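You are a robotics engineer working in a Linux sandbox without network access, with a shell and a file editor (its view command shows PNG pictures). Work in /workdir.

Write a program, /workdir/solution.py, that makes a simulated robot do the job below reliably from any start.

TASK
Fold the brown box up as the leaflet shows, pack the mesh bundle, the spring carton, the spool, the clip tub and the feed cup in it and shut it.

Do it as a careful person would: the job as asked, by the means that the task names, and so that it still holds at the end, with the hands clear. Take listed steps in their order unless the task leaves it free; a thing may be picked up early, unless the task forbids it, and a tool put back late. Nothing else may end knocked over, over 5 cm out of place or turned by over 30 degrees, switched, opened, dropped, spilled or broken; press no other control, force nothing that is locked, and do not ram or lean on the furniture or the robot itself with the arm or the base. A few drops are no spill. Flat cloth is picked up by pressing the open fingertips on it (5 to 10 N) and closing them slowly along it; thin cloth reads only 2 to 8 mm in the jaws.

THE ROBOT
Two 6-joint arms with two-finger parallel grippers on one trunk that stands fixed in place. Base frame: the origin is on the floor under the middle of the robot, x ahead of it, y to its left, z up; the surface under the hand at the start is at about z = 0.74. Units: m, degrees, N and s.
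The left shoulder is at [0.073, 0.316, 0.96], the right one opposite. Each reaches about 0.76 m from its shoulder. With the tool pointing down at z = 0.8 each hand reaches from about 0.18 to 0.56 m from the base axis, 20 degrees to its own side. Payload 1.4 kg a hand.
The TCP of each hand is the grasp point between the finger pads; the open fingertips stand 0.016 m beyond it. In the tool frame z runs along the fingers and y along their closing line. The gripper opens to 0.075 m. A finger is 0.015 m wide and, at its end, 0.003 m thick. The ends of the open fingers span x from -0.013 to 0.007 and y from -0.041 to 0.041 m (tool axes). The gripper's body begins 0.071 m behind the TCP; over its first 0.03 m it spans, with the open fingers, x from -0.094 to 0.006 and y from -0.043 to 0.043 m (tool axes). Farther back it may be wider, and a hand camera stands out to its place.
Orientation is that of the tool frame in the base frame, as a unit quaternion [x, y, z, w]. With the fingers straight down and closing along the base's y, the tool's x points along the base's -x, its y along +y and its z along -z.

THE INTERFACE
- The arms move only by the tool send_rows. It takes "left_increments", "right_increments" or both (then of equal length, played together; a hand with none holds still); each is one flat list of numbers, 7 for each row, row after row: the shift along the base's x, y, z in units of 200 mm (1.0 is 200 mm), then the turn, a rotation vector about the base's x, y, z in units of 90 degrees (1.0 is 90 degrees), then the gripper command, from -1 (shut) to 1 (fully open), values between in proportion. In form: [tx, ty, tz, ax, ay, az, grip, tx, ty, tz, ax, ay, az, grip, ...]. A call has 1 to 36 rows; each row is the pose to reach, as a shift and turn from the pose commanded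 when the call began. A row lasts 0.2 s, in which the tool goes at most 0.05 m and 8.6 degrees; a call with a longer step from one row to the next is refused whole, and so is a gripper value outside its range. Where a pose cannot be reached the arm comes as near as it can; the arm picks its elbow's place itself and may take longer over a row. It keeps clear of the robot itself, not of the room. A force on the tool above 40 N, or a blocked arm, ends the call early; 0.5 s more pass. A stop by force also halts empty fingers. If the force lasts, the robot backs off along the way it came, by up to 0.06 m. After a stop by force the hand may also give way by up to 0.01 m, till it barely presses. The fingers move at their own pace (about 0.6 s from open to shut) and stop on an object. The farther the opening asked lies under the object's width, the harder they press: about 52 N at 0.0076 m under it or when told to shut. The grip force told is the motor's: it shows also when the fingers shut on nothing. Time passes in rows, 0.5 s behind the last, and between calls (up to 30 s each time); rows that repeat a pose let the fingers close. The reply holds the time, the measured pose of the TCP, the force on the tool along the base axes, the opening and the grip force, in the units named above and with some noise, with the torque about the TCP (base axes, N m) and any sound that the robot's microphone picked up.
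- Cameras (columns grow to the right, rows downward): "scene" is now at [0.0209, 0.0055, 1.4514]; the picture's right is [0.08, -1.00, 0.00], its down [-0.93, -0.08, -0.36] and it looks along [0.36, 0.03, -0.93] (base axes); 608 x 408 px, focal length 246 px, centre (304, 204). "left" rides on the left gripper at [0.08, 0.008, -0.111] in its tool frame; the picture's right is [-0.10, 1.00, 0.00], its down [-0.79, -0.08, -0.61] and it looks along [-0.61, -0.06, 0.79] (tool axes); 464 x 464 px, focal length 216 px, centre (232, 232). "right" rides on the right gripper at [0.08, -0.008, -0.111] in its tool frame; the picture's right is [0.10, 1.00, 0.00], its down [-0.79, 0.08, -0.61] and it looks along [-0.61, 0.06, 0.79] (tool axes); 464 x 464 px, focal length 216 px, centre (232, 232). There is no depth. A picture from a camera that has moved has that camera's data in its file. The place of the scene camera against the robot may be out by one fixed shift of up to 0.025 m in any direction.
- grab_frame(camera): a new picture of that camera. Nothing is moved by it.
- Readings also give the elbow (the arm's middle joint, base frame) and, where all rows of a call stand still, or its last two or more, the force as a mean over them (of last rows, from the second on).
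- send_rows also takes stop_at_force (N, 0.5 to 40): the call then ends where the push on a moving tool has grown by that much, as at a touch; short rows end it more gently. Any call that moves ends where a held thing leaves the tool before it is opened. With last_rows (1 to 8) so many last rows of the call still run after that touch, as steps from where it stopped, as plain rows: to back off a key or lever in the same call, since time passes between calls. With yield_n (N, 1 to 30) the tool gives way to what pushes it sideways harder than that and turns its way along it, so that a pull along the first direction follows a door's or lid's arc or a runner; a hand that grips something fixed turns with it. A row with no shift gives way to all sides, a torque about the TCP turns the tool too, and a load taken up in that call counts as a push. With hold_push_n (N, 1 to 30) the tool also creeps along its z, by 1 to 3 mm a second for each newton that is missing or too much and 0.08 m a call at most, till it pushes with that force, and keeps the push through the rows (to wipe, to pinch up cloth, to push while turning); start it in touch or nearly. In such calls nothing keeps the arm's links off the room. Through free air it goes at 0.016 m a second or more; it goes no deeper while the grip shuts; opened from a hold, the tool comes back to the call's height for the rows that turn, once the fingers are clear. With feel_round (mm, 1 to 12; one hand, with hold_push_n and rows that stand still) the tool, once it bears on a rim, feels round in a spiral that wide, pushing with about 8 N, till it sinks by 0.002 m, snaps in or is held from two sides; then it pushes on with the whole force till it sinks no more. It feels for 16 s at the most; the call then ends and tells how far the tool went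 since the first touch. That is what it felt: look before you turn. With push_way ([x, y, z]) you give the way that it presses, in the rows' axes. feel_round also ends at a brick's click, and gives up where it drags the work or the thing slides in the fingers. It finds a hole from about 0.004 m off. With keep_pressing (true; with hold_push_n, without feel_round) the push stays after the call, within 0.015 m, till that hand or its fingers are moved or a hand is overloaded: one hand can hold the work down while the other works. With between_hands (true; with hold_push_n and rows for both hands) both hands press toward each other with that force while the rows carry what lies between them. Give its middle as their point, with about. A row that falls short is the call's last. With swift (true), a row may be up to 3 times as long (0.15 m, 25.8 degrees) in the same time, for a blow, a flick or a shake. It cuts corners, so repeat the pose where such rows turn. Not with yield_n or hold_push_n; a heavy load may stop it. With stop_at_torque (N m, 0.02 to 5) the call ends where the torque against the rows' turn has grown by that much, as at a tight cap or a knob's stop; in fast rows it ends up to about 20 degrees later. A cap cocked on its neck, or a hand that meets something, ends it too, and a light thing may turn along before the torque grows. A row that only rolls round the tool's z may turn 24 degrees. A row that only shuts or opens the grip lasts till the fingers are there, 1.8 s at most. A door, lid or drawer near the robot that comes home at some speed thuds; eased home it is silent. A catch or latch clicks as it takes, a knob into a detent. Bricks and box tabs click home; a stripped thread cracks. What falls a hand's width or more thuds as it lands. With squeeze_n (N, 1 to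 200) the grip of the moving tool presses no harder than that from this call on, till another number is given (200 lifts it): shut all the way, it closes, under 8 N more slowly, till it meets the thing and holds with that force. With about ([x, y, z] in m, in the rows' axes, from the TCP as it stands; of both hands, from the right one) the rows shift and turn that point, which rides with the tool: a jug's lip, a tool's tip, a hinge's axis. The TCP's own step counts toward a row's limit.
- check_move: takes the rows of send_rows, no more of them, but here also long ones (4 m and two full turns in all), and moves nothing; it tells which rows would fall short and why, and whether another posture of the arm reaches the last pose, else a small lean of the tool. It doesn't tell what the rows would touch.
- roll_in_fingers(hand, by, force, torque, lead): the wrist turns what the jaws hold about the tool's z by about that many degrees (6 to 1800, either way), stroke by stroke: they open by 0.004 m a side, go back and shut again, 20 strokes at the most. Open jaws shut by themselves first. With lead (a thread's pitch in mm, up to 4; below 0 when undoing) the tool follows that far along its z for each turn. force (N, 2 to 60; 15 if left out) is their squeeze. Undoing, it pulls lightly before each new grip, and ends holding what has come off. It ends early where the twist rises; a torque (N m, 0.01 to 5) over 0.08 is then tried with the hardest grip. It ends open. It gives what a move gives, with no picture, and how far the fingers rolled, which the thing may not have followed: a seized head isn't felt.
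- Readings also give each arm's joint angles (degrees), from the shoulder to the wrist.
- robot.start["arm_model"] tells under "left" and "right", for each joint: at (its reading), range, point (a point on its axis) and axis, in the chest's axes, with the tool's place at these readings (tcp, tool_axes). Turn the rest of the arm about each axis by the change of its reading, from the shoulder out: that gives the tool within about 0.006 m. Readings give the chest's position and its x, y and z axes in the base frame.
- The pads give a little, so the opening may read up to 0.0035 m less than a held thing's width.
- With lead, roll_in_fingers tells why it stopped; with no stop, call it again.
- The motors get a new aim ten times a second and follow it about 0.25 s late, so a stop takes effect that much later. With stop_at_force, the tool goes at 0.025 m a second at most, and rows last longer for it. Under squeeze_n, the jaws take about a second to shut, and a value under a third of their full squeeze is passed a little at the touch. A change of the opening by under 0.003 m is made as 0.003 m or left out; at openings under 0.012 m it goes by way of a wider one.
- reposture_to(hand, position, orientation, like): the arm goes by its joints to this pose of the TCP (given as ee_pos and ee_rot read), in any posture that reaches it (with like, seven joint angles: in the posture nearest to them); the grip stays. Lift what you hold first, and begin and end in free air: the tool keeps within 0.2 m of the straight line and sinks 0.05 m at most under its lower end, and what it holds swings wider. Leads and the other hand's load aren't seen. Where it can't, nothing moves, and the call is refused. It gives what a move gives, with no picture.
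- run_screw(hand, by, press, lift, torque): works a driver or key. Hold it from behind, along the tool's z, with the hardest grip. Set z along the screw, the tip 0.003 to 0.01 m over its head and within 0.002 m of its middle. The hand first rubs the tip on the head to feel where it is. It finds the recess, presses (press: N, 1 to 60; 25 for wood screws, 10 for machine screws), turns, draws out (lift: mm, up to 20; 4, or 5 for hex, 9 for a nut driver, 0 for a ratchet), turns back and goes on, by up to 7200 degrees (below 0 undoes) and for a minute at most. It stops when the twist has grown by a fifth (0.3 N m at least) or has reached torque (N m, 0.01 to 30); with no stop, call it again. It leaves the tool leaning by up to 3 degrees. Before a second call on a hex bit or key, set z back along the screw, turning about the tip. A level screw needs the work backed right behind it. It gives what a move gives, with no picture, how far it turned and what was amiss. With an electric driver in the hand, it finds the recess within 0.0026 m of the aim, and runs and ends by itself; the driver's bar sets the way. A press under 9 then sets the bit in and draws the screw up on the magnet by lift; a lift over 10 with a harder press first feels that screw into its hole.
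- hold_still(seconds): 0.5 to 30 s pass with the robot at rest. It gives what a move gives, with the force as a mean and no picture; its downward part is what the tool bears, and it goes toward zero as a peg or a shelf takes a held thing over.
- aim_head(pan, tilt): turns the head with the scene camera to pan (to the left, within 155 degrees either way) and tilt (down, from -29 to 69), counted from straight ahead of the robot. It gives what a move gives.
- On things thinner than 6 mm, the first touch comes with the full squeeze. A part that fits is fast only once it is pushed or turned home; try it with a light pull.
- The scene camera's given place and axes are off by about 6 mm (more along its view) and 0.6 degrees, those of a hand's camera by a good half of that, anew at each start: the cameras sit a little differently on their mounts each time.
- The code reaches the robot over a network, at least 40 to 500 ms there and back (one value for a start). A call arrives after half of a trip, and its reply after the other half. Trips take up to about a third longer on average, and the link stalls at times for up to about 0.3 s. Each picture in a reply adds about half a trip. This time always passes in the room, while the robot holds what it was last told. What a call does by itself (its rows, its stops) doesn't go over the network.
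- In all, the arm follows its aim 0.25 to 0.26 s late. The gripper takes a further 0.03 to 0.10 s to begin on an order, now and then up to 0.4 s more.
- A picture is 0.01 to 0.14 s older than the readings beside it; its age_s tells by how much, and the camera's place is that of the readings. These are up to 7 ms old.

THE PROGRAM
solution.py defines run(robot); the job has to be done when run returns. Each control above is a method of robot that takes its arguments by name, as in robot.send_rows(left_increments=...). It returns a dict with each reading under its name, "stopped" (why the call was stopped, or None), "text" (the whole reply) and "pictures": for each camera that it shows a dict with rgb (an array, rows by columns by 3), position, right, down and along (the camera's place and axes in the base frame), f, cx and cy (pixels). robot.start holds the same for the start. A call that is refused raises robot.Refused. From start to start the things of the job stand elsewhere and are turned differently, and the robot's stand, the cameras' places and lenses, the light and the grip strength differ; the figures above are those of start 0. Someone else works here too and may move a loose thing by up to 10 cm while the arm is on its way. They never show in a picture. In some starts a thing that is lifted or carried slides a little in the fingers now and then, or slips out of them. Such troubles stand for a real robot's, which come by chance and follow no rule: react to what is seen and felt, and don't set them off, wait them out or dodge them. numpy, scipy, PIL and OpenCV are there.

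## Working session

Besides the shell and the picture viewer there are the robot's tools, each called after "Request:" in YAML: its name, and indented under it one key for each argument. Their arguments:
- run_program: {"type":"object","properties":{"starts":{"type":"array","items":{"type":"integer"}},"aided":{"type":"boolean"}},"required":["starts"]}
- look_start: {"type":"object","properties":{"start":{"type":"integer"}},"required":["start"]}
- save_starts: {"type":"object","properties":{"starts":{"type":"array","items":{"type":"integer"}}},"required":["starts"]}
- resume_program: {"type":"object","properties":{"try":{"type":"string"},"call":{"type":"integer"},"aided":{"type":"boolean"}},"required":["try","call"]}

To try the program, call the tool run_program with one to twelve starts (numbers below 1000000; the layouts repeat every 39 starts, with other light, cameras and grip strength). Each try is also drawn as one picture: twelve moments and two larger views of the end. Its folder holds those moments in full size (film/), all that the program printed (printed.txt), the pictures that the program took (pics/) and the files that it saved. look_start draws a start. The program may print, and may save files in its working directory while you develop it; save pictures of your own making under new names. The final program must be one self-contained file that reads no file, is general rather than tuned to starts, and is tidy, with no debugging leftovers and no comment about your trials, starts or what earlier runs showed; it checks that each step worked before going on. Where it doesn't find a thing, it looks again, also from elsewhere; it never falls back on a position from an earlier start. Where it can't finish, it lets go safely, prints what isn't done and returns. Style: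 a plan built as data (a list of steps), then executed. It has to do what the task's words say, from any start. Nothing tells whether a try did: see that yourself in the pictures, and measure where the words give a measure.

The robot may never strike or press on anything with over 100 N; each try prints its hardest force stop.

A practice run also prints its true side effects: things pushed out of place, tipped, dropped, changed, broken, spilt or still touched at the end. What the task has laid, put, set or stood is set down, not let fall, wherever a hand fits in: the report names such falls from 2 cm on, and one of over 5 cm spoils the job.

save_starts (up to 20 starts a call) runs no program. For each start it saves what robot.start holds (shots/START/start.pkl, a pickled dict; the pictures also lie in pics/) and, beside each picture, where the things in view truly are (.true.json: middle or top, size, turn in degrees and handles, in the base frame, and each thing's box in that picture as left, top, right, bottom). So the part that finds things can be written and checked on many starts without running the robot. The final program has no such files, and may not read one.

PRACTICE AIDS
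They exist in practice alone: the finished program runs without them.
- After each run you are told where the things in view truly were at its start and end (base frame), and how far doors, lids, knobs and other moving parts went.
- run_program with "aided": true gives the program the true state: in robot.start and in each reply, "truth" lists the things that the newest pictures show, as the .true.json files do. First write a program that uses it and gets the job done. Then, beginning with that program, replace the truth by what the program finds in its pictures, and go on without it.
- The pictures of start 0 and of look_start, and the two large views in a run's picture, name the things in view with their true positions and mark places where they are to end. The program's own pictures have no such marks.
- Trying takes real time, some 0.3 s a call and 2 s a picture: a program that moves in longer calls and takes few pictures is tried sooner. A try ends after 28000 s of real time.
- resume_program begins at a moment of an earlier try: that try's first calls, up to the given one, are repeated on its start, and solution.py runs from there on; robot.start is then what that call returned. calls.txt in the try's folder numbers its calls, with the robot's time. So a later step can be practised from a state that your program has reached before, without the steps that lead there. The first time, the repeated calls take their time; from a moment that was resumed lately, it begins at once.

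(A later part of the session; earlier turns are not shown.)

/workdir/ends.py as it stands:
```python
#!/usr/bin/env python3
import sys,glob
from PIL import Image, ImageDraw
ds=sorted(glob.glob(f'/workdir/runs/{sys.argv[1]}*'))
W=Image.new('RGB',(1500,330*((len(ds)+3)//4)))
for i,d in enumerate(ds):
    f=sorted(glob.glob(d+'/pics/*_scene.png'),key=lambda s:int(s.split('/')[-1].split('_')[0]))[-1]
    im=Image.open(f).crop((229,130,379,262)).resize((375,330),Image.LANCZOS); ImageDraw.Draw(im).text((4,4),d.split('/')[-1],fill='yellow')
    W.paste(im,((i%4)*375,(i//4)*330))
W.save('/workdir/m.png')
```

Request:
run_program:
  starts: [273,274,275,276,278,281,282,283,284,285,291,293]

```text
start 273: the program ran to its end; ended at 1813 s after 854 calls; force stops 4, the hardest at 40 N; side effects: none; picture: runs/147_start273/film.png
truly, at the start (base frame, m): brown box middle [0.38, 0.136, 0.741], turned -176.0 degrees; mesh bundle middle [0.323, 0.534, 0.75], turned 56.0 degrees; brown box inside top [0.38, 0.134, 0.743], turned -176.0 degrees; spring carton middle [0.298, -0.258, 0.753], turned 9.0 degrees; spool middle [0.361, 0.371, 0.752], turned 5.0 degrees; clip tub middle [0.489, 0.439, 0.754], turned 139.0 degrees; feed cup middle [0.405, -0.374, 0.755], turned 1.0 degrees; brown box right back ear middle [0.275, 0.021, 0.741], turned to 0.0 degrees (shut 90.0, open 0.0); brown box right lid wing middle [0.291, -0.085, 0.741], turned to 0.0 degrees (shut 90.0, open 0.0); brown box back wall middle [0.387, 0.028, 0.741], turned to -0.0 degrees (shut 90.0, open 0.0); brown box lid middle [0.394, -0.075, 0.741], turned to 0.0 degrees (shut 90.0, open 0.0); brown box right side middle [0.267, 0.128, 0.741], turned to 0.0 degrees (shut 90.0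, open 0.0); brown box inner wall middle [0.369, 0.293, 0.741], turned to 0.0 degrees (shut 90.0, open 0.0); brown box wall top middle [0.371, 0.269, 0.741], turned to -0.0 degrees (shut 90.0, open 0.0); brown box front wall middle [0.373, 0.244, 0.741], turned to -0.0 degrees (shut 90.0, open 0.0); brown box right front ear middle [0.26, 0.238, 0.741], turned to -0.0 degrees (shut 90.0, open 0.0)
truly, at the end (base frame, m): brown box middle [0.332, 0.021, 0.741], turned -177.0 degrees; mesh bundle middle [0.294, -0.019, 0.753], turned 2.0 degrees; brown box inside top [0.332, 0.019, 0.743], turned -177.0 degrees; spring carton middle [0.376, -0.017, 0.756], turned 3.0 degrees; spool middle [0.381, 0.056, 0.755], turned -36.0 degrees; clip tub middle [0.326, 0.054, 0.757], turned 128.0 degrees; feed cup middle [0.273, 0.05, 0.758], turned 20.0 degrees; brown box wall top middle [0.328, 0.104, 0.785], turned to 77.0 degrees (shut 90.0, open 0.0); brown box front wall middle [0.327, 0.108, 0.763], turned to 89.5 degrees (shut 90.0, open 0.0); brown box inner wall middle [0.328, 0.101, 0.765], turned to 101.8 degrees (shut 90.0, open 0.0); brown box lid flap middle [0.328, 0.097, 0.761], turned to 86.1 degrees (shut 90.0, open 0.0); brown box right back ear middle [0.269, -0.065, 0.763], turned to 91.5 degrees (shut 90.0, open 0.0); brown box back wall middle [0.336, -0.066, 0.763], turned to 88.4 degrees (shut 90.0, open 0.0)
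truly, parts that move: brown box right back ear turns from 90 (shut) to 0 (open) degrees: 0 at the start, -24.6 to 171.5 on the way, 91.5 at the end; brown box right lid wing turns from 90 (shut) to 0 (open) degrees: 0 at the start, 0 to 165.7 on the way, 89.3 at the end; brown box back wall turns from 90 (shut) to 0 (open) degrees: -0 at the start, -0.3 to 90.6 on the way, 88.4 at the end; brown box lid turns from 90 (shut) to 0 (open) degrees: 0 at the start, -1.4 to 94.1 on the way, 93.9 at the end; brown box right side turns from 90 (shut) to 0 (open) degrees: 0 at the start, 0 to 145.9 on the way, 89.5 at the end; brown box inner wall turns from 90 (shut) to 0 (open) degrees: 0 at the start, 0 to 130.1 on the way, 101.8 at the end; brown box wall top turns from 90 (shut) to 0 (open) degrees: -0 at the start, -1.2 to 79.8 on the way, 77 at the end; brown box front wall turns from 90 (shut) to 0 (open) degrees: -0 at the start, -0.4 to 90.7 on the way, 89.5 at the end

start 274: the program ran to its end; ended at 1998 s after 984 calls; force stops 1, the hardest at 40 N; side effects: none; picture: runs/147_start274/film.png
truly, at the start (base frame, m): brown box middle [0.415, 0.15, 0.741], turned 178.0 degrees; mesh bundle middle [0.348, 0.585, 0.75], turned -149.0 degrees; brown box inside top [0.415, 0.148, 0.743], turned 178.0 degrees; spring carton middle [0.326, -0.288, 0.753], turned 168.0 degrees; spool middle [0.384, 0.412, 0.752], turned 147.0 degrees; clip tub middle [0.543, 0.544, 0.754], turned -57.0 degrees; feed cup middle [0.507, -0.275, 0.755], turned 118.0 degrees; brown box lid flap middle [0.406, -0.16, 0.741], turned to 0.0 degrees (shut 90.0, open 0.0); brown box right lid wing middle [0.306, -0.062, 0.741], turned to 0.0 degrees (shut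 90.0, open 0.0); brown box lid middle [0.409, -0.062, 0.741], turned to 0.0 degrees (shut 90.0, open 0.0); brown box right front ear middle [0.305, 0.263, 0.741], turned to -0.0 degrees (shut 90.0, open 0.0); brown box left lid wing middle [0.513, -0.067, 0.741], turned to 0.0 degrees (shut 90.0, open 0.0); brown box inner wall middle [0.419, 0.307, 0.741], turned to 0.0 degrees (shut 90.0, open 0.0); brown box wall top middle [0.419, 0.283, 0.741], turned to -0.0 degrees (shut 90.0, open 0.0)
truly, at the end (base frame, m): brown box middle [0.34, 0.035, 0.741], turned 180.0 degrees; mesh bundle middle [0.301, -0.002, 0.753], turned -180.0 degrees; brown box inside top [0.34, 0.033, 0.743], turned 180.0 degrees; spring carton middle [0.384, -0.008, 0.756], turned 180.0 degrees; spool middle [0.391, 0.067, 0.755], turned 134.0 degrees; clip tub middle [0.334, 0.069, 0.757], turned 3.0 degrees; feed cup middle [0.284, 0.064, 0.758], turned 132.0 degrees; brown box wall top middle [0.341, 0.118, 0.785], turned to 77.7 degrees (shut 90.0, open 0.0); brown box right front ear middle [0.276, 0.118, 0.763], turned to 89.6 degrees (shut 90.0, open 0.0); brown box front wall middle [0.341, 0.121, 0.763], turned to 89.5 degrees (shut 90.0, open 0.0); brown box inner wall middle [0.34, 0.114, 0.765], turned to 101.1 degrees (shut 90.0, open 0.0); brown box lid flap middle [0.34, 0.11, 0.761], turned to 84.7 degrees (shut 90.0, open 0.0); brown box right back ear middle [0.273, -0.049, 0.763], turned to 89.9 degrees (shut 90.0, open 0.0)
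truly, parts that move: brown box lid flap turns from 90 (shut) to 0 (open) degrees: 0 at the start, 0 to 128.4 on the way, 84.7 at the end; brown box right lid wing turns from 90 (shut) to 0 (open) degrees: 0 at the start, 0 to 166.7 on the way, 91.1 at the end; brown box lid turns from 90 (shut) to 0 (open) degrees: 0 at the start, -1.4 to 95.1 on the way, 94.9 at the end; brown box right front ear turns from 90 (shut) to 0 (open) degrees: -0 at the start, -25.3 to 154.5 on the way, 89.6 at the end; brown box left lid wing turns from 90 (shut) to 0 (open) degrees: 0 at the start, 0 to 162.6 on the way, 87.7 at the end; brown box inner wall turns from 90 (shut) to 0 (open) degrees: 0 at the start, 0 to 130.7 on the way, 101.1 at the end; brown box wall top turns from 90 (shut) to 0 (open) degrees: -0 at the start, -0.9 to 80.2 on the way, 77.7 at the end; brown box front wall turns from 90 (shut) to 0 (open) degrees: -0 at the start, -0.5 to 91.1 on the way, 89.5 at the end
get the mesh bundle out of the way: the mesh bundle slipped out

start 275: the program ran to its end; ended at 2314 s after 1125 calls; force stops 2, the hardest at 40 N; side effects: none; picture: runs/147_start275/film.png
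truly, at the start (base frame, m): brown box middle [0.376, 0.065, 0.741], turned 159.0 degrees; mesh bundle middle [0.334, 0.344, 0.75], turned 167.0 degrees; brown box inside top [0.375, 0.063, 0.743], turned 159.0 degrees; spring carton middle [0.305, -0.32, 0.753], turned 103.0 degrees; spool middle [0.51, 0.331, 0.752], turned -83.0 degrees; clip tub middle [0.543, 0.184, 0.754], turned 6.0 degrees; feed cup middle [0.504, -0.233, 0.755], turned 66.0 degrees; brown box right front ear middle [0.309, 0.208, 0.741], turned to -0.0 degrees (shut 90.0, open 0.0); brown box back wall middle [0.337, -0.037, 0.741], turned to -0.0 degrees (shut 90.0, open 0.0); brown box lid middle [0.301, -0.133, 0.741], turned to 0.0 degrees (shut 90.0, open 0.0); brown box front wall middle [0.414, 0.166, 0.741], turned to -0.0 degrees (shut 90.0, open 0.0); brown box wall top middle [0.423, 0.189, 0.741], turned to -0.0 degrees (shut 90.0, open 0.0); brown box inner wall middle [0.431, 0.212, 0.741], turned to 0.0 degrees (shut 90.0, open 0.0); brown box right side middle [0.27, 0.105, 0.741], turned to 0.0 degrees (shut 90.0, open 0.0); brown box right back ear middle [0.232, 0.004, 0.741], turned to 0.0 degrees (shut 90.0, open 0.0); brown box right lid wing middle [0.203, -0.099, 0.741], turned to 0.0 degrees (shut 90.0, open 0.0)
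truly, at the end (base frame, m): brown box middle [0.321, -0.016, 0.741], turned 178.0 degrees; mesh bundle middle [0.282, -0.054, 0.753], turned 179.0 degrees; brown box inside top [0.321, -0.018, 0.743], turned 178.0 degrees; spring carton middle [0.36, -0.057, 0.756], turned 179.0 degrees; spool middle [0.373, 0.016, 0.755], turned -99.0 degrees; clip tub middle [0.318, 0.018, 0.757], turned -101.0 degrees; feed cup middle [0.264, 0.018, 0.758], turned 50.0 degrees; brown box right back ear middle [0.251, -0.097, 0.763], turned to 90.2 degrees (shut 90.0, open 0.0); brown box back wall middle [0.318, -0.104, 0.763], turned to 87.5 degrees (shut 90.0, open 0.0); brown box wall top middle [0.324, 0.067, 0.785], turned to 76.1 degrees (shut 90.0, open 0.0); brown box front wall middle [0.324, 0.071, 0.763], turned to 89.5 degrees (shut 90.0, open 0.0); brown box inner wall middle [0.324, 0.063, 0.765], turned to 102.6 degrees (shut 90.0, open 0.0); brown box lid flap middle [0.324, 0.059, 0.761], turned to 84.9 degrees (shut 90.0, open 0.0); brown box left back ear middle [0.385, -0.102, 0.763], turned to 90.2 degrees (shut 90.0, open 0.0)
truly, parts that move: brown box right front ear turns from 90 (shut) to 0 (open) degrees: -0 at the start, -33.6 to 155.2 on the way, 89.5 at the end; brown box back wall turns from 90 (shut) to 0 (open) degrees: -0 at the start, -0.2 to 87.5 on the way, 87.5 at the end; brown box lid turns from 90 (shut) to 0 (open) degrees: 0 at the start, -1.3 to 94.9 on the way, 94.8 at the end; brown box front wall turns from 90 (shut) to 0 (open) degrees: -0 at the start, -0.7 to 91.3 on the way, 89.5 at the end; brown box wall top turns from 90 (shut) to 0 (open) degrees: -0 at the start, -1.4 to 77.3 on the way, 76.1 at the end; brown box inner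 wall turns from 90 (shut) to 0 (open) degrees: 0 at the start, 0 to 141.1 on the way, 102.6 at the end; brown box right side turns from 90 (shut) to 0 (open) degrees: 0 at the start, 0 to 148.4 on the way, 89.6 at the end; brown box right back ear turns from 90 (shut) to 0 (open) degrees: 0 at the start, -33.5 to 172 on the way, 90.2 at the end
get the spring carton out of the way: the spring carton slipped out
square the blank: stopped in row 4 (right hand): the force on the tool passed its limit at 40 N (the readings are from after the stop); the commanded pose is now the measured one
square the blank: out of reach
roll the inner wall over and lock its tabs: the tabs have not caught
roll the inner wall over and lock its tabs: the tabs have not caught

start 276: the program ran to its end; ended at 1943 s after 999 calls; force stops 4, the hardest at 40 N; side effects: none; picture: runs/147_start276/film.png
truly, at the start (base frame, m): brown box middle [0.312, -0.078, 0.741], turned 159.0 degrees; mesh bundle middle [0.281, 0.224, 0.75], turned -156.0 degrees; brown box inside top [0.312, -0.08, 0.743], turned 159.0 degrees; spring carton middle [0.246, -0.516, 0.753], turned 37.0 degrees; spool middle [0.555, 0.329, 0.752], turned -146.0 degrees; clip tub middle [0.38, 0.2, 0.754], turned 22.0 degrees; feed cup middle [0.443, -0.47, 0.755], turned 98.0 degrees; brown box right front ear middle [0.247, 0.066, 0.741], turned to -0.0 degrees (shut 90.0, open 0.0); brown box left back ear middle [0.379, -0.219, 0.741], turned to 0.0 degrees (shut 90.0, open 0.0); brown box back wall middle [0.273, -0.179, 0.741], turned to -0.0 degrees (shut 90.0, open 0.0); brown box front wall middle [0.351, 0.023, 0.741], turned to -0.0 degrees (shut 90.0, open 0.0); brown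 box wall top middle [0.36, 0.046, 0.741], turned to -0.0 degrees (shut 90.0, open 0.0); brown box left side middle [0.418, -0.119, 0.741], turned to 0.0 degrees (shut 90.0, open 0.0); brown box right side middle [0.207, -0.037, 0.741], turned to 0.0 degrees (shut 90.0, open 0.0); brown box inner wall middle [0.369, 0.069, 0.741], turned to 0.0 degrees (shut 90.0, open 0.0); brown box left lid wing middle [0.332, -0.315, 0.741], turned to 0.0 degrees (shut 90.0, open 0.0)
truly, at the end (base frame, m): brown box middle [0.323, -0.028, 0.741], turned 179.0 degrees; mesh bundle middle [0.284, -0.065, 0.753], turned 179.0 degrees; brown box inside top [0.323, -0.029, 0.743], turned 179.0 degrees; spring carton middle [0.364, -0.068, 0.756], turned -1.0 degrees; spool middle [0.376, 0.003, 0.755], turned -72.0 degrees; clip tub middle [0.322, 0.008, 0.757], turned 21.0 degrees; feed cup middle [0.266, 0.006, 0.758], turned 127.0 degrees; brown box right back ear middle [0.254, -0.109, 0.763], turned to 91.5 degrees (shut 90.0, open 0.0); brown box back wall middle [0.322, -0.115, 0.763], turned to 88.5 degrees (shut 90.0, open 0.0); brown box left back ear middle [0.389, -0.112, 0.763], turned to 91.5 degrees (shut 90.0, open 0.0); brown box wall top middle [0.325, 0.056, 0.785], turned to 77.1 degrees (shut 90.0, open 0.0); brown box front wall middle [0.325, 0.059, 0.763], turned to 89.5 degrees (shut 90.0, open 0.0)
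truly, parts that move: brown box right front ear turns from 90 (shut) to 0 (open) degrees: -0 at the start, -25.1 to 158.9 on the way, 89.5 at the end; brown box left back ear turns from 90 (shut) to 0 (open) degrees: 0 at the start, -17.5 to 172 on the way, 91.5 at the end; brown box back wall turns from 90 (shut) to 0 (open) degrees: -0 at the start, -0.6 to 88.5 on the way, 88.5 at the end; brown box front wall turns from 90 (shut) to 0 (open) degrees: -0 at the start, -0.9 to 90.7 on the way, 89.5 at the end; brown box wall top turns from 90 (shut) to 0 (open) degrees: -0 at the start, -1.2 to 79.9 on the way, 77.1 at the end; brown box left side turns from 90 (shut) to 0 (open) degrees: 0 at the start, 0 to 142.6 on the way, 89.5 at the end; brown box right side turns from 90 (shut) to 0 (open) degrees: 0 at the start, 0 to 145.4 on the way, 89.5 at the end; brown box inner wall turns from 90 (shut) to 0 (open) degrees: 0 at the start, 0 to 130.5 on the way, 101.7 at the end
square the blank: stopped in row 3 (right hand): the force on the tool passed its limit at 40 N (the readings are from after the stop); the commanded pose is now the measured one
square the blank: stopped in row 5 (right hand): the force on the tool passed its limit at 40 N (the readings are from after the stop); the commanded pose is now the measured one
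turn the back ears in: the back ears spring back

start 278: the program ran to its end; ended at 1799 s after 874 calls; force stops 0; side effects: none; picture: runs/147_start278/film.png
truly, at the start (base frame, m): brown box middle [0.343, -0.027, 0.741], turned -162.0 degrees; mesh bundle middle [0.259, 0.275, 0.75], turned -60.0 degrees; brown box inside top [0.343, -0.029, 0.743], turned -162.0 degrees; spring carton middle [0.457, -0.391, 0.753], turned -173.0 degrees; spool middle [0.494, 0.319, 0.752], turned 176.0 degrees; clip tub middle [0.378, 0.394, 0.754], turned 156.0 degrees; feed cup middle [0.556, -0.404, 0.755], turned -154.0 degrees; brown box inner wall middle [0.293, 0.123, 0.741], turned to 0.0 degrees (shut 90.0, open 0.0); brown box wall top middle [0.301, 0.099, 0.741], turned to -0.0 degrees (shut 90.0, open 0.0); brown box front wall middle [0.309, 0.076, 0.741], turned to -0.0 degrees (shut 90.0, open 0.0); brown box left front ear middle [0.415, 0.113, 0.741], turned to -0.0 degrees (shut 90.0, open 0.0); brown box right back ear middle [0.27, -0.165, 0.741], turned to 0.0 degrees (shut 90.0, open 0.0); brown box right front ear middle [0.201, 0.042, 0.741], turned to -0.0 degrees (shut 90.0, open 0.0); brown box back wall middle [0.377, -0.13, 0.741], turned to -0.0 degrees (shut 90.0, open 0.0); brown box right side middle [0.235, -0.063, 0.741], turned to 0.0 degrees (shut 90.0, open 0.0); brown box right lid wing middle [0.312, -0.263, 0.741], turned to 0.0 degrees (shut 90.0, open 0.0)
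truly, at the end (base frame, m): brown box middle [0.34, -0.01, 0.741], turned -179.0 degrees; mesh bundle middle [0.302, -0.048, 0.753], turned 2.0 degrees; brown box inside top [0.34, -0.011, 0.743], turned -179.0 degrees; spring carton middle [0.382, -0.048, 0.756], turned -179.0 degrees; spool middle [0.387, 0.025, 0.755], turned 159.0 degrees; clip tub middle [0.334, 0.025, 0.757], turned 140.0 degrees; feed cup middle [0.279, 0.023, 0.758], turned -73.0 degrees; brown box right back ear middle [0.275, -0.093, 0.763], turned to 92.0 degrees (shut 90.0, open 0.0); brown box back wall middle [0.342, -0.097, 0.763], turned to 88.8 degrees (shut 90.0, open 0.0); brown box wall top middle [0.338, 0.074, 0.785], turned to 77.1 degrees (shut 90.0, open 0.0); brown box right front ear middle [0.274, 0.072, 0.763], turned to 89.6 degrees (shut 90.0, open 0.0); brown box front wall middle [0.338, 0.077, 0.763], turned to 89.5 degrees (shut 90.0, open 0.0); brown box left back ear middle [0.409, -0.09, 0.763], turned to 92.0 degrees (shut 90.0, open 0.0); brown box inner wall middle [0.338, 0.07, 0.765], turned to 101.7 degrees (shut 90.0, open 0.0); brown box lid flap middle [0.338, 0.066, 0.761], turned to 86.4 degrees (shut 90.0, open 0.0)
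truly, parts that move: brown box inner wall turns from 90 (shut) to 0 (open) degrees: 0 at the start, 0 to 130.4 on the way, 101.7 at the end; brown box wall top turns from 90 (shut) to 0 (open) degrees: -0 at the start, -1.3 to 79.7 on the way, 77.1 at the end; brown box front wall turns from 90 (shut) to 0 (open) degrees: -0 at the start, -0.6 to 90.7 on the way, 89.5 at the end; brown box left front ear turns from 90 (shut) to 0 (open) degrees: -0 at the start, -18.5 to 166.7 on the way, 89.5 at the end; brown box right back ear turns from 90 (shut) to 0 (open) degrees: 0 at the start, -23.9 to 172 on the way, 92 at the end; brown box right front ear turns from 90 (shut) to 0 (open) degrees: -0 at the start, -23.9 to 157.3 on the way, 89.6 at the end; brown box back wall turns from 90 (shut) to 0 (open) degrees: -0 at the start, -0.2 to 88.8 on the way, 88.8 at the end; brown box right side turns from 90 (shut) to 0 (open) degrees: 0 at the start, 0 to 145 on the way, 88.4 at the end

start 281: the program ran to its end; ended at 1999 s after 914 calls; force stops 2, the hardest at 40 N; side effects: none; picture: runs/147_start281/film.png
truly, at the start (base frame, m): brown box middle [0.378, 0.003, 0.742], turned 159.0 degrees; mesh bundle middle [0.244, 0.248, 0.75], turned -26.0 degrees; brown box inside top [0.378, 0.001, 0.743], turned 159.0 degrees; spring carton middle [0.222, -0.375, 0.753], turned -138.0 degrees; spool middle [0.315, 0.365, 0.752], turned 48.0 degrees; clip tub middle [0.412, 0.221, 0.754], turned 55.0 degrees; feed cup middle [0.368, -0.49, 0.755], turned -31.0 degrees; brown box lid middle [0.303, -0.194, 0.741], turned to 0.0 degrees (shut 90.0, open 0.0); brown box back wall middle [0.339, -0.098, 0.742], turned to -0.0 degrees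 (shut 90.0, open 0.0); brown box right lid wing middle [0.205, -0.16, 0.741], turned to 0.0 degrees (shut 90.0, open 0.0); brown box right side middle [0.273, 0.043, 0.742], turned to 0.0 degrees (shut 90.0, open 0.0); brown box right front ear middle [0.312, 0.146, 0.741], turned to 0.0 degrees (shut 90.0, open 0.0); brown box right back ear middle [0.234, -0.057, 0.742], turned to 0.0 degrees (shut 90.0, open 0.0); brown box left lid wing middle [0.398, -0.234, 0.742], turned to 0.0 degrees (shut 90.0, open 0.0); brown box left back ear middle [0.445, -0.138, 0.742], turned to 0.0 degrees (shut 90.0, open 0.0); brown box lid flap middle [0.267, -0.286, 0.742], turned to 0.0 degrees (shut 90.0, open 0.0)
truly, at the end (base frame, m): brown box middle [0.342, -0.028, 0.741], turned 180.0 degrees; mesh bundle middle [0.304, -0.066, 0.753], turned 0.0 degrees; brown box inside top [0.342, -0.029, 0.743], turned 180.0 degrees; spring carton middle [0.386, -0.069, 0.756], turned 179.0 degrees; spool middle [0.395, 0.004, 0.755], turned 27.0 degrees; clip tub middle [0.339, 0.006, 0.757], turned 55.0 degrees; feed cup middle [0.284, 0.004, 0.758], turned -1.0 degrees; brown box right back ear middle [0.275, -0.11, 0.763], turned to 91.8 degrees (shut 90.0, open 0.0); brown box back wall middle [0.342, -0.115, 0.763], turned to 88.8 degrees (shut 90.0, open 0.0); brown box left back ear middle [0.41, -0.11, 0.763], turned to 91.8 degrees (shut 90.0, open 0.0); brown box wall top middle [0.343, 0.056, 0.785], turned to 80.0 degrees (shut 90.0, open 0.0); brown box right front ear middle [0.278, 0.056, 0.763], turned to 89.5 degrees (shut 90.0, open 0.0); brown box front wall middle [0.343, 0.059, 0.763], turned to 89.4 degrees (shut 90.0, open 0.0); brown box inner wall middle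 [0.343, 0.052, 0.765], turned to 98.9 degrees (shut 90.0, open 0.0); brown box lid middle [0.342, -0.033, 0.781], turned to 93.6 degrees (shut 90.0, open 0.0)
truly, parts that move: brown box lid turns from 90 (shut) to 0 (open) degrees: 0 at the start, -1.4 to 93.7 on the way, 93.6 at the end; brown box back wall turns from 90 (shut) to 0 (open) degrees: -0 at the start, -0.5 to 88.8 on the way, 88.8 at the end; brown box right lid wing turns from 90 (shut) to 0 (open) degrees: 0 at the start, 0 to 166.2 on the way, 89.8 at the end; brown box right side turns from 90 (shut) to 0 (open) degrees: 0 at the start, 0 to 145.4 on the way, 89.5 at the end; brown box right front ear turns from 90 (shut) to 0 (open) degrees: 0 at the start, -24.9 to 156.3 on the way, 89.5 at the end; brown box right back ear turns from 90 (shut) to 0 (open) degrees: 0 at the start, -24.8 to 172 on the way, 91.8 at the end; brown box left lid wing turns from 90 (shut) to 0 (open) degrees: 0 at the start, 0 to 163.8 on the way, 90.1 at the end; brown box left back ear turns from 90 (shut) to 0 (open) degrees: 0 at the start, -15.8 to 172 on the way, 91.8 at the end

start 282: the program ran to its end; ended at 2075 s after 1117 calls; force stops 1, the hardest at 40 N; side effects: none; picture: runs/147_start282/film.png
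truly, at the start (base frame, m): brown box middle [0.394, 0.124, 0.741], turned 175.0 degrees; mesh bundle middle [0.245, 0.384, 0.75], turned -72.0 degrees; brown box inside top [0.394, 0.123, 0.743], turned 175.0 degrees; spring carton middle [0.402, -0.275, 0.753], turned 45.0 degrees; spool middle [0.331, 0.404, 0.752], turned -98.0 degrees; clip tub middle [0.468, 0.414, 0.754], turned -25.0 degrees; feed cup middle [0.52, -0.25, 0.755], turned 77.0 degrees; brown box inner wall middle [0.409, 0.281, 0.741], turned to 0.0 degrees (shut 90.0, open 0.0); brown box wall top middle [0.406, 0.257, 0.741], turned to -0.0 degrees (shut 90.0, open 0.0); brown box right front ear middle [0.292, 0.245, 0.741], turned to -0.0 degrees (shut 90.0, open 0.0); brown box front wall middle [0.404, 0.232, 0.741], turned to -0.0 degrees (shut 90.0, open 0.0); brown box lid flap middle [0.366, -0.184, 0.741], turned to 0.0 degrees (shut 90.0, open 0.0); brown box left front ear middle [0.517, 0.224, 0.741], turned to -0.0 degrees (shut 90.0, open 0.0); brown box right side middle [0.282, 0.135, 0.741], turned to 0.0 degrees (shut 90.0, open 0.0); brown box left side middle [0.507, 0.114, 0.741], turned to 0.0 degrees (shut 90.0, open 0.0); brown box lid middle [0.375, -0.086, 0.741], turned to 0.0 degrees (shut 90.0, open 0.0)
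truly, at the end (base frame, m): brown box middle [0.344, 0.007, 0.741], turned 178.0 degrees; mesh bundle middle [0.303, -0.029, 0.753], turned -1.0 degrees; brown box inside top [0.344, 0.006, 0.743], turned 178.0 degrees; spring carton middle [0.387, -0.033, 0.756], turned -2.0 degrees; spool middle [0.394, 0.041, 0.755], turned -134.0 degrees; clip tub middle [0.339, 0.041, 0.757], turned -39.0 degrees; feed cup middle [0.287, 0.043, 0.758], turned 108.0 degrees; brown box wall top middle [0.347, 0.091, 0.785], turned to 77.6 degrees (shut 90.0, open 0.0); brown box front wall middle [0.347, 0.094, 0.763], turned to 89.5 degrees (shut 90.0, open 0.0); brown box inner wall middle [0.347, 0.087, 0.765], turned to 101.3 degrees (shut 90.0, open 0.0); brown box lid flap middle [0.346, 0.083, 0.761], turned to 85.0 degrees (shut 90.0, open 0.0); brown box right back ear middle [0.274, -0.073, 0.763], turned to 90.2 degrees (shut 90.0, open 0.0); brown box back wall middle [0.341, -0.08, 0.763], turned to 87.6 degrees (shut 90.0, open 0.0)
truly, parts that move: brown box inner wall turns from 90 (shut) to 0 (open) degrees: 0 at the start, 0 to 130 on the way, 101.3 at the end; brown box wall top turns from 90 (shut) to 0 (open) degrees: -0 at the start, -1.5 to 80.3 on the way, 77.6 at the end; brown box right front ear turns from 90 (shut) to 0 (open) degrees: -0 at the start, -28.1 to 157.1 on the way, 89.5 at the end; brown box front wall turns from 90 (shut) to 0 (open) degrees: -0 at the start, -10.7 to 90.8 on the way, 89.5 at the end; brown box lid flap turns from 90 (shut) to 0 (open) degrees: 0 at the start, 0 to 132.2 on the way, 85 at the end; brown box left front ear turns from 90 (shut) to 0 (open) degrees: -0 at the start, -13.4 to 167.7 on the way, 89.5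 at the end; brown box right side turns from 90 (shut) to 0 (open) degrees: 0 at the start, 0 to 147 on the way, 89.6 at the end; brown box left side turns from 90 (shut) to 0 (open) degrees: 0 at the start, 0 to 140.9 on the way, 89.6 at the end
fold the far side up: stopped in row 6 (left hand): the force on the tool passed its limit at 40 N (the readings are from after the stop); the commanded pose is now the measured one
turn the front ears in: the front ears spring back
pack the spool: the spool slipped out
pack the spool: the spool is not in its place
pack the spool: the spool is not in its place

start 283: the program ran to its end; ended at 1907 s after 986 calls; force stops 2, the hardest at 40 N; side effects: none; picture: runs/147_start283/film.png
truly, at the start (base frame, m): brown box middle [0.516, 0.19, 0.741], turned -173.0 degrees; mesh bundle middle [0.383, 0.436, 0.75], turned 58.0 degrees; brown box inside top [0.516, 0.189, 0.743], turned -173.0 degrees; spring carton middle [0.385, -0.114, 0.753], turned -88.0 degrees; spool middle [0.578, 0.434, 0.752], turned -7.0 degrees; clip tub middle [0.707, 0.422, 0.754], turned 27.0 degrees; brown box right back ear middle [0.417, 0.069, 0.741], turned to 0.0 degrees (shut 90.0, open 0.0); brown box right lid wing middle [0.44, -0.035, 0.741], turned to 0.0 degrees (shut 90.0, open 0.0); brown box right side middle [0.403, 0.176, 0.741], turned to 0.0 degrees (shut 90.0, open 0.0); brown box lid middle [0.543, -0.019, 0.741], turned to 0.0 degrees (shut 90.0, open 0.0); brown box back wall middle [0.529, 0.083, 0.741], turned to -0.0 degrees (shut 90.0, open 0.0); brown box lid flap middle [0.555, -0.117, 0.741], turned to 0.0 degrees (shut 90.0, open 0.0); brown box right front ear middle [0.389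, 0.285, 0.741], turned to -0.0 degrees (shut 90.0, open 0.0); brown box inner wall middle [0.495, 0.347, 0.741], turned to 0.0 degrees (shut 90.0, open 0.0); brown box left lid wing middle [0.646, -0.009, 0.741], turned to 0.0 degrees (shut 90.0, open 0.0); brown box wall top middle [0.498, 0.322, 0.741], turned to -0.0 degrees (shut 90.0, open 0.0)
truly, at the end (base frame, m): brown box middle [0.387, 0.043, 0.741], turned 176.0 degrees; mesh bundle middle [0.344, 0.005, 0.753], turned -4.0 degrees; brown box inside top [0.387, 0.041, 0.743], turned 176.0 degrees; spring carton middle [0.423, -0.001, 0.756], turned 176.0 degrees; spool middle [0.439, 0.069, 0.755], turned 63.0 degrees; clip tub middle [0.383, 0.077, 0.757], turned -9.0 degrees; feed cup middle [0.335, 0.077, 0.758], turned -126.0 degrees; brown box wall top middle [0.393, 0.126, 0.785], turned to 78.5 degrees (shut 90.0, open 0.0); brown box front wall middle [0.394, 0.129, 0.763], turned to 89.5 degrees (shut 90.0, open 0.0); brown box inner wall middle [0.393, 0.122, 0.765], turned to 100.4 degrees (shut 90.0, open 0.0); brown box lid flap middle [0.393, 0.118, 0.761], turned to 85.6 degrees (shut 90.0, open 0.0); brown box right side middle [0.295, 0.05, 0.763], turned to 89.5 degrees (shut 90.0, open 0.0); brown box right lid wing middle [0.3, 0.045, 0.765], turned to 90.1 degrees (shut 90.0, open 0.0)
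truly, parts that move: brown box right back ear turns from 90 (shut) to 0 (open) degrees: 0 at the start, -27.9 to 172 on the way, 89.6 at the end; brown box right lid wing turns from 90 (shut) to 0 (open) degrees: 0 at the start, 0 to 167.3 on the way, 90.1 at the end; brown box right side turns from 90 (shut) to 0 (open) degrees: 0 at the start, 0 to 146.8 on the way, 89.5 at the end; brown box lid turns from 90 (shut) to 0 (open) degrees: 0 at the start, -1.7 to 94.3 on the way, 94.3 at the end; brown box back wall turns from 90 (shut) to 0 (open) degrees: -0 at the start, -0.2 to 33.6 on the way, 28 at the end; brown box lid flap turns from 90 (shut) to 0 (open) degrees: 0 at the start, 0 to 127 on the way, 85.6 at the end; brown box right front ear turns from 90 (shut) to 0 (open) degrees: -0 at the start, -27.9 to 154 on the way, 89.5 at the end; brown box inner wall turns from 90 (shut) to 0 (open) degrees: 0 at the start, 0 to 130.2 on the way, 100.4 at the end
fold the far lid wing: stopped in row 6 (right hand): the force on the tool passed its limit at 40 N (the readings are from after the stop); the commanded pose is now the measured one

start 284: the program ran to its end; ended at 2053 s after 934 calls; force stops 2, the hardest at 40 N; side effects: none; picture: runs/147_start284/film.png
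truly, at the start (base frame, m): brown box middle [0.377, 0.0, 0.741], turned 152.0 degrees; mesh bundle middle [0.327, 0.333, 0.75], turned -59.0 degrees; brown box inside top [0.376, -0.002, 0.743], turned 152.0 degrees; spring carton middle [0.393, -0.487, 0.753], turned 41.0 degrees; spool middle [0.519, 0.219, 0.752], turned 97.0 degrees; clip tub middle [0.355, 0.229, 0.754], turned 56.0 degrees; feed cup middle [0.314, -0.369, 0.755], turned 80.0 degrees; brown box back wall middle [0.326, -0.095, 0.741], turned to -0.0 degrees (shut 90.0, open 0.0); brown box right side middle [0.278, 0.054, 0.741], turned to 0.0 degrees (shut 90.0, open 0.0); brown box right front ear middle [0.33, 0.151, 0.741], turned to -0.0 degrees (shut 90.0, open 0.0); brown box lid middle [0.277, -0.186, 0.741], turned to 0.0 degrees (shut 90.0, open 0.0); brown box front wall middle [0.429, 0.095, 0.741], turned to -0.0 degrees (shut 90.0, open 0.0); brown box right back ear middle [0.227, -0.041, 0.741], turned to 0.0 degrees (shut 90.0, open 0.0); brown box left back ear middle [0.425, -0.149, 0.741], turned to 0.0 degrees (shut 90.0, open 0.0); brown box wall top middle [0.44, 0.117, 0.741], turned to -0.0 degrees (shut 90.0, open 0.0); brown box right lid wing middle [0.184, -0.139, 0.741], turned to 0.0 degrees (shut 90.0, open 0.0)
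truly, at the end (base frame, m): brown box middle [0.338, -0.03, 0.741], turned -180.0 degrees; mesh bundle middle [0.301, -0.067, 0.753], turned 1.0 degrees; brown box inside top [0.338, -0.032, 0.743], turned -180.0 degrees; spring carton middle [0.381, -0.071, 0.756], turned -1.0 degrees; spool middle [0.385, 0.003, 0.755], turned 81.0 degrees; clip tub middle [0.335, 0.004, 0.757], turned 57.0 degrees; feed cup middle [0.282, -0.001, 0.758], turned 110.0 degrees; brown box right back ear middle [0.271, -0.113, 0.763], turned to 90.2 degrees (shut 90.0, open 0.0); brown box back wall middle [0.338, -0.118, 0.763], turned to 87.6 degrees (shut 90.0, open 0.0); brown box wall top middle [0.337, 0.054, 0.785], turned to 78.5 degrees (shut 90.0, open 0.0); brown box left back ear middle [0.405, -0.113, 0.763], turned to 90.2 degrees (shut 90.0, open 0.0); brown box front wall middle [0.337, 0.057, 0.763], turned to 89.5 degrees (shut 90.0, open 0.0); brown box inner wall middle [0.337, 0.05, 0.765], turned to 100.3 degrees (shut 90.0, open 0.0)
truly, parts that move: brown box back wall turns from 90 (shut) to 0 (open) degrees: -0 at the start, -0.2 to 88.1 on the way, 87.6 at the end; brown box right side turns from 90 (shut) to 0 (open) degrees: 0 at the start, 0 to 145.8 on the way, 89.6 at the end; brown box right front ear turns from 90 (shut) to 0 (open) degrees: -0 at the start, -25.9 to 156.1 on the way, 89.5 at the end; brown box lid turns from 90 (shut) to 0 (open) degrees: 0 at the start, -1.3 to 94.8 on the way, 94.7 at the end; brown box front wall turns from 90 (shut) to 0 (open) degrees: -0 at the start, -0.4 to 90.7 on the way, 89.5 at the end; brown box right back ear turns from 90 (shut) to 0 (open) degrees: 0 at the start, -25.9 to 172 on the way, 90.2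 at the end; brown box left back ear turns from 90 (shut) to 0 (open) degrees: 0 at the start, -16.3 to 172 on the way, 90.2 at the end; brown box wall top turns from 90 (shut) to 0 (open) degrees: -0 at the start, -0.8 to 80.9 on the way, 78.5 at the end
pack the spool: the spool is not in its place

start 285: the program ran to its end; ended at 1918 s after 1021 calls; force stops 9, the hardest at 40 N; side effects: none; picture: runs/147_start285/film.png
truly, at the start (base frame, m): brown box middle [0.409, -0.05, 0.741], turned 160.0 degrees; mesh bundle middle [0.419, 0.319, 0.75], turned -19.0 degrees; brown box inside top [0.408, -0.052, 0.743], turned 160.0 degrees; spring carton middle [0.455, -0.438, 0.753], turned 129.0 degrees; spool middle [0.586, 0.231, 0.752], turned -11.0 degrees; clip tub middle [0.312, 0.195, 0.754], turned -160.0 degrees; feed cup middle [0.598, -0.355, 0.755], turned 173.0 degrees; brown box right back ear middle [0.266, -0.113, 0.741], turned to 0.0 degrees (shut 90.0, open 0.0); brown box back wall middle [0.372, -0.152, 0.741], turned to -0.0 degrees (shut 90.0, open 0.0); brown box right side middle [0.302, -0.012, 0.741], turned to 0.0 degrees (shut 90.0, open 0.0); brown box right front ear middle [0.34, 0.092, 0.741], turned to -0.0 degrees (shut 90.0, open 0.0); brown box right lid wing middle [0.239, -0.217, 0.741], turned to 0.0 degrees (shut 90.0, open 0.0); brown box lid middle [0.338, -0.249, 0.741], turned to 0.0 degrees (shut 90.0, open 0.0); brown box left back ear middle [0.479, -0.189, 0.741], turned to 0.0 degrees (shut 90.0, open 0.0); brown box wall top middle [0.454, 0.075, 0.741], turned to -0.0 degrees (shut 90.0, open 0.0); brown box inner wall middle [0.462, 0.098, 0.741], turned to 0.0 degrees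 (shut 90.0, open 0.0)
truly, at the end (base frame, m): brown box middle [0.34, -0.029, 0.741], turned -177.0 degrees; mesh bundle middle [0.302, -0.069, 0.753], turned 3.0 degrees; brown box inside top [0.34, -0.03, 0.743], turned -177.0 degrees; spring carton middle [0.385, -0.064, 0.756], turned -177.0 degrees; spool middle [0.389, 0.007, 0.755], turned -10.0 degrees; clip tub middle [0.335, 0.006, 0.757], turned -157.0 degrees; feed cup middle [0.282, 0.002, 0.758], turned -34.0 degrees; brown box right back ear middle [0.277, -0.116, 0.763], turned to 89.3 degrees (shut 90.0, open 0.0); brown box back wall middle [0.345, -0.116, 0.763], turned to 87.3 degrees (shut 90.0, open 0.0); brown box wall top middle [0.335, 0.055, 0.785], turned to 79.0 degrees (shut 90.0, open 0.0); brown box left back ear middle [0.412, -0.108, 0.763], turned to 90.4 degrees (shut 90.0, open 0.0); brown box front wall middle [0.335, 0.058, 0.763], turned to 89.4 degrees (shut 90.0, open 0.0); brown box right lid wing middle [0.253, -0.038, 0.766], turned to 88.7 degrees (shut 90.0, open 0.0); brown box lid middle [0.34, -0.036, 0.782], turned to 94.1 degrees (shut 90.0, open 0.0)
truly, parts that move: brown box right back ear turns from 90 (shut) to 0 (open) degrees: 0 at the start, -25.9 to 165 on the way, 89.3 at the end; brown box back wall turns from 90 (shut) to 0 (open) degrees: -0 at the start, -0.5 to 87.3 on the way, 87.3 at the end; brown box right side turns from 90 (shut) to 0 (open) degrees: 0 at the start, 0 to 145.8 on the way, 89.5 at the end; brown box right front ear turns from 90 (shut) to 0 (open) degrees: -0 at the start, -25.9 to 155.9 on the way, 89.5 at the end; brown box right lid wing turns from 90 (shut) to 0 (open) degrees: 0 at the start, 0 to 166.5 on the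 way, 88.7 at the end; brown box lid turns from 90 (shut) to 0 (open) degrees: 0 at the start, -1.3 to 94.1 on the way, 94.1 at the end; brown box left back ear turns from 90 (shut) to 0 (open) degrees: 0 at the start, -15.8 to 172 on the way, 90.4 at the end; brown box wall top turns from 90 (shut) to 0 (open) degrees: -0 at the start, -1.2 to 81.4 on the way, 79 at the end
fold the near side up: the near side stands at 70 degrees
pack the spool: no way to take the spool

start 291: the program ran to its end; ended at 1748 s after 881 calls; force stops 0; side effects: none; picture: runs/147_start291/film.png
truly, at the start (base frame, m): brown box middle [0.345, 0.146, 0.741], turned 173.0 degrees; mesh bundle middle [0.304, 0.519, 0.75], turned 64.0 degrees; brown box inside top [0.345, 0.144, 0.743], turned 173.0 degrees; spring carton middle [0.242, -0.277, 0.753], turned -126.0 degrees; spool middle [0.598, 0.362, 0.752], turned -67.0 degrees; clip tub middle [0.515, 0.501, 0.754], turned -79.0 degrees; feed cup middle [0.455, -0.212, 0.755], turned -132.0 degrees; brown box right front ear middle [0.248, 0.27, 0.741], turned to -0.0 degrees (shut 90.0, open 0.0); brown box front wall middle [0.359, 0.253, 0.741], turned to -0.0 degrees (shut 90.0, open 0.0); brown box wall top middle [0.363, 0.278, 0.741], turned to -0.0 degrees (shut 90.0, open 0.0); brown box inner wall middle [0.366, 0.302, 0.741], turned to 0.0 degrees (shut 90.0, open 0.0); brown box right side middle [0.233, 0.16, 0.741], turned to 0.0 degrees (shut 90.0, open 0.0); brown box lid flap middle [0.305, -0.162, 0.741], turned to 0.0 degrees (shut 90.0, open 0.0); brown box left front ear middle [0.472, 0.24, 0.741], turned to -0.0 degrees (shut 90.0, open 0.0); brown box left side middle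 [0.458, 0.131, 0.741], turned to 0.0 degrees (shut 90.0, open 0.0); brown box right back ear middle [0.22, 0.054, 0.741], turned to 0.0 degrees (shut 90.0, open 0.0)
truly, at the end (base frame, m): brown box middle [0.348, 0.037, 0.741], turned -176.0 degrees; mesh bundle middle [0.311, -0.001, 0.753], turned 5.0 degrees; brown box inside top [0.348, 0.035, 0.743], turned -176.0 degrees; spring carton middle [0.394, 0.0, 0.756], turned -175.0 degrees; spool middle [0.396, 0.073, 0.755], turned -23.0 degrees; clip tub middle [0.339, 0.071, 0.757], turned -165.0 degrees; feed cup middle [0.288, 0.06, 0.758], turned -128.0 degrees; brown box wall top middle [0.342, 0.12, 0.785], turned to 77.9 degrees (shut 90.0, open 0.0); brown box right front ear middle [0.278, 0.115, 0.763], turned to 89.6 degrees (shut 90.0, open 0.0); brown box front wall middle [0.342, 0.123, 0.763], turned to 89.5 degrees (shut 90.0, open 0.0); brown box inner wall middle [0.342, 0.116, 0.765], turned to 101.0 degrees (shut 90.0, open 0.0); brown box lid flap middle [0.343, 0.112, 0.761], turned to 85.1 degrees (shut 90.0, open 0.0); brown box right back ear middle [0.288, -0.051, 0.763], turned to 90.4 degrees (shut 90.0, open 0.0); brown box back wall middle [0.355, -0.051, 0.763], turned to 87.7 degrees (shut 90.0, open 0.0)
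truly, parts that move: brown box right front ear turns from 90 (shut) to 0 (open) degrees: -0 at the start, -25.3 to 154.8 on the way, 89.6 at the end; brown box front wall turns from 90 (shut) to 0 (open) degrees: -0 at the start, -8.2 to 90.6 on the way, 89.5 at the end; brown box wall top turns from 90 (shut) to 0 (open) degrees: -0 at the start, -0.9 to 80.6 on the way, 77.9 at the end; brown box inner wall turns from 90 (shut) to 0 (open) degrees: 0 at the start, 0 to 130 on the way, 101 at the end; brown box right side turns from 90 (shut) to 0 (open) degrees: 0 at the start, 0 to 145.4 on the way, 89.5 at the end; brown box lid flap turns from 90 (shut) to 0 (open) degrees: 0 at the start, 0 to 126.5 on the way, 85.1 at the end; brown box left front ear turns from 90 (shut) to 0 (open) degrees: -0 at the start, -15.3 to 157 on the way, 89.5 at the end; brown box left side turns from 90 (shut) to 0 (open) degrees: 0 at the start, 0 to 141.7 on the way, 89.6 at the end

start 293: the program ran to its end; ended at 1774 s after 912 calls; force stops 3, the hardest at 40 N; side effects: none; picture: runs/147_start293/film.png
truly, at the start (base frame, m): brown box middle [0.386, 0.228, 0.741], turned 160.0 degrees; mesh bundle middle [0.35, 0.561, 0.75], turned -166.0 degrees; brown box inside top [0.385, 0.227, 0.743], turned 160.0 degrees; spring carton middle [0.327, -0.218, 0.753], turned 96.0 degrees; spool middle [0.653, 0.352, 0.752], turned 38.0 degrees; feed cup middle [0.45, -0.284, 0.755], turned 97.0 degrees; brown box right front ear middle [0.317, 0.37, 0.741], turned to -0.0 degrees (shut 90.0, open 0.0); brown box right side middle [0.279, 0.267, 0.741], turned to 0.0 degrees (shut 90.0, open 0.0); brown box front wall middle [0.423, 0.33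, 0.741], turned to -0.0 degrees (shut 90.0, open 0.0); brown box wall top middle [0.431, 0.354, 0.741], turned to -0.0 degrees (shut 90.0, open 0.0); brown box inner wall middle [0.439, 0.377, 0.741], turned to 0.0 degrees (shut 90.0, open 0.0); brown box right back ear middle [0.243, 0.165, 0.741], turned to 0.0 degrees (shut 90.0, open 0.0); brown box back wall middle [0.349, 0.127, 0.741], turned to -0.0 degrees (shut 90.0, open 0.0); brown box left front ear middle [0.53, 0.294, 0.741], turned to -0.0 degrees (shut 90.0, open 0.0); brown box lid flap middle [0.281, -0.063, 0.741], turned to 0.0 degrees (shut 90.0, open 0.0); brown box left side middle [0.492, 0.19, 0.741], turned to 0.0 degrees (shut 90.0, open 0.0)
truly, at the end (base frame, m): brown box middle [0.344, 0.039, 0.741], turned 179.0 degrees; mesh bundle middle [0.303, 0.002, 0.753], turned 179.0 degrees; brown box inside top [0.344, 0.038, 0.743], turned 179.0 degrees; spring carton middle [0.385, 0.0, 0.756], turned -2.0 degrees; spool middle [0.396, 0.072, 0.755], turned 52.0 degrees; clip tub middle [0.341, 0.074, 0.757], turned -30.0 degrees; feed cup middle [0.285, 0.073, 0.758], turned 112.0 degrees; brown box wall top middle [0.346, 0.123, 0.785], turned to 79.4 degrees (shut 90.0, open 0.0); brown box front wall middle [0.346, 0.126, 0.763], turned to 89.4 degrees (shut 90.0, open 0.0); brown box inner wall middle [0.346, 0.119, 0.765], turned to 99.5 degrees (shut 90.0, open 0.0); brown box lid flap middle [0.346, 0.115, 0.761], turned to 84.7 degrees (shut 90.0, open 0.0); brown box right side middle [0.252, 0.041, 0.763], turned to 89.6 degrees (shut 90.0, open 0.0); brown box right lid wing middle [0.257, 0.037, 0.765], turned to 91.7 degrees (shut 90.0, open 0.0); brown box lid middle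 [0.344, 0.032, 0.781], turned to 95.0 degrees (shut 90.0, open 0.0); brown box right back ear middle [0.275, -0.042, 0.763], turned to 89.9 degrees (shut 90.0, open 0.0)
truly, parts that move: brown box right front ear turns from 90 (shut) to 0 (open) degrees: -0 at the start, -22 to 155.8 on the way, 89.5 at the end; brown box right side turns from 90 (shut) to 0 (open) degrees: 0 at the start, 0 to 144.3 on the way, 89.6 at the end; brown box front wall turns from 90 (shut) to 0 (open) degrees: -0 at the start, -0.8 to 90.7 on the way, 89.4 at the end; brown box wall top turns from 90 (shut) to 0 (open) degrees: -0 at the start, -1.1 to 81.7 on the way, 79.4 at the end; brown box inner wall turns from 90 (shut) to 0 (open) degrees: 0 at the start, 0 to 130.6 on the way, 99.5 at the end; brown box right back ear turns from 90 (shut) to 0 (open) degrees: 0 at the start, -22 to 172 on the way, 89.9 at the end; brown box back wall turns from 90 (shut) to 0 (open) degrees: -0 at the start, -0.2 to 87.9 on the way, 27.6 at the end; brown box left front ear turns from 90 (shut) to 0 (open) degrees: -0 at the start, -13.2 to 163.5 on the way, 89.5 at the end
```

```bash
cd /workdir; python3 ends.py 147; grep -c "Not done" runs/147_*/printed.txt | tr '\n' ' '
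```

```text
runs/147_start273/printed.txt:0 runs/147_start274/printed.txt:0 runs/147_start275/printed.txt:0 runs/147_start276/printed.txt:0 runs/147_start278/printed.txt:0 runs/147_start281/printed.txt:0 runs/147_start282/printed.txt:0 runs/147_start283/printed.txt:0 runs/147_start284/printed.txt:0 runs/147_start285/printed.txt:0 runs/147_start291/printed.txt:0 runs/147_start293/printed.txt:0 
```

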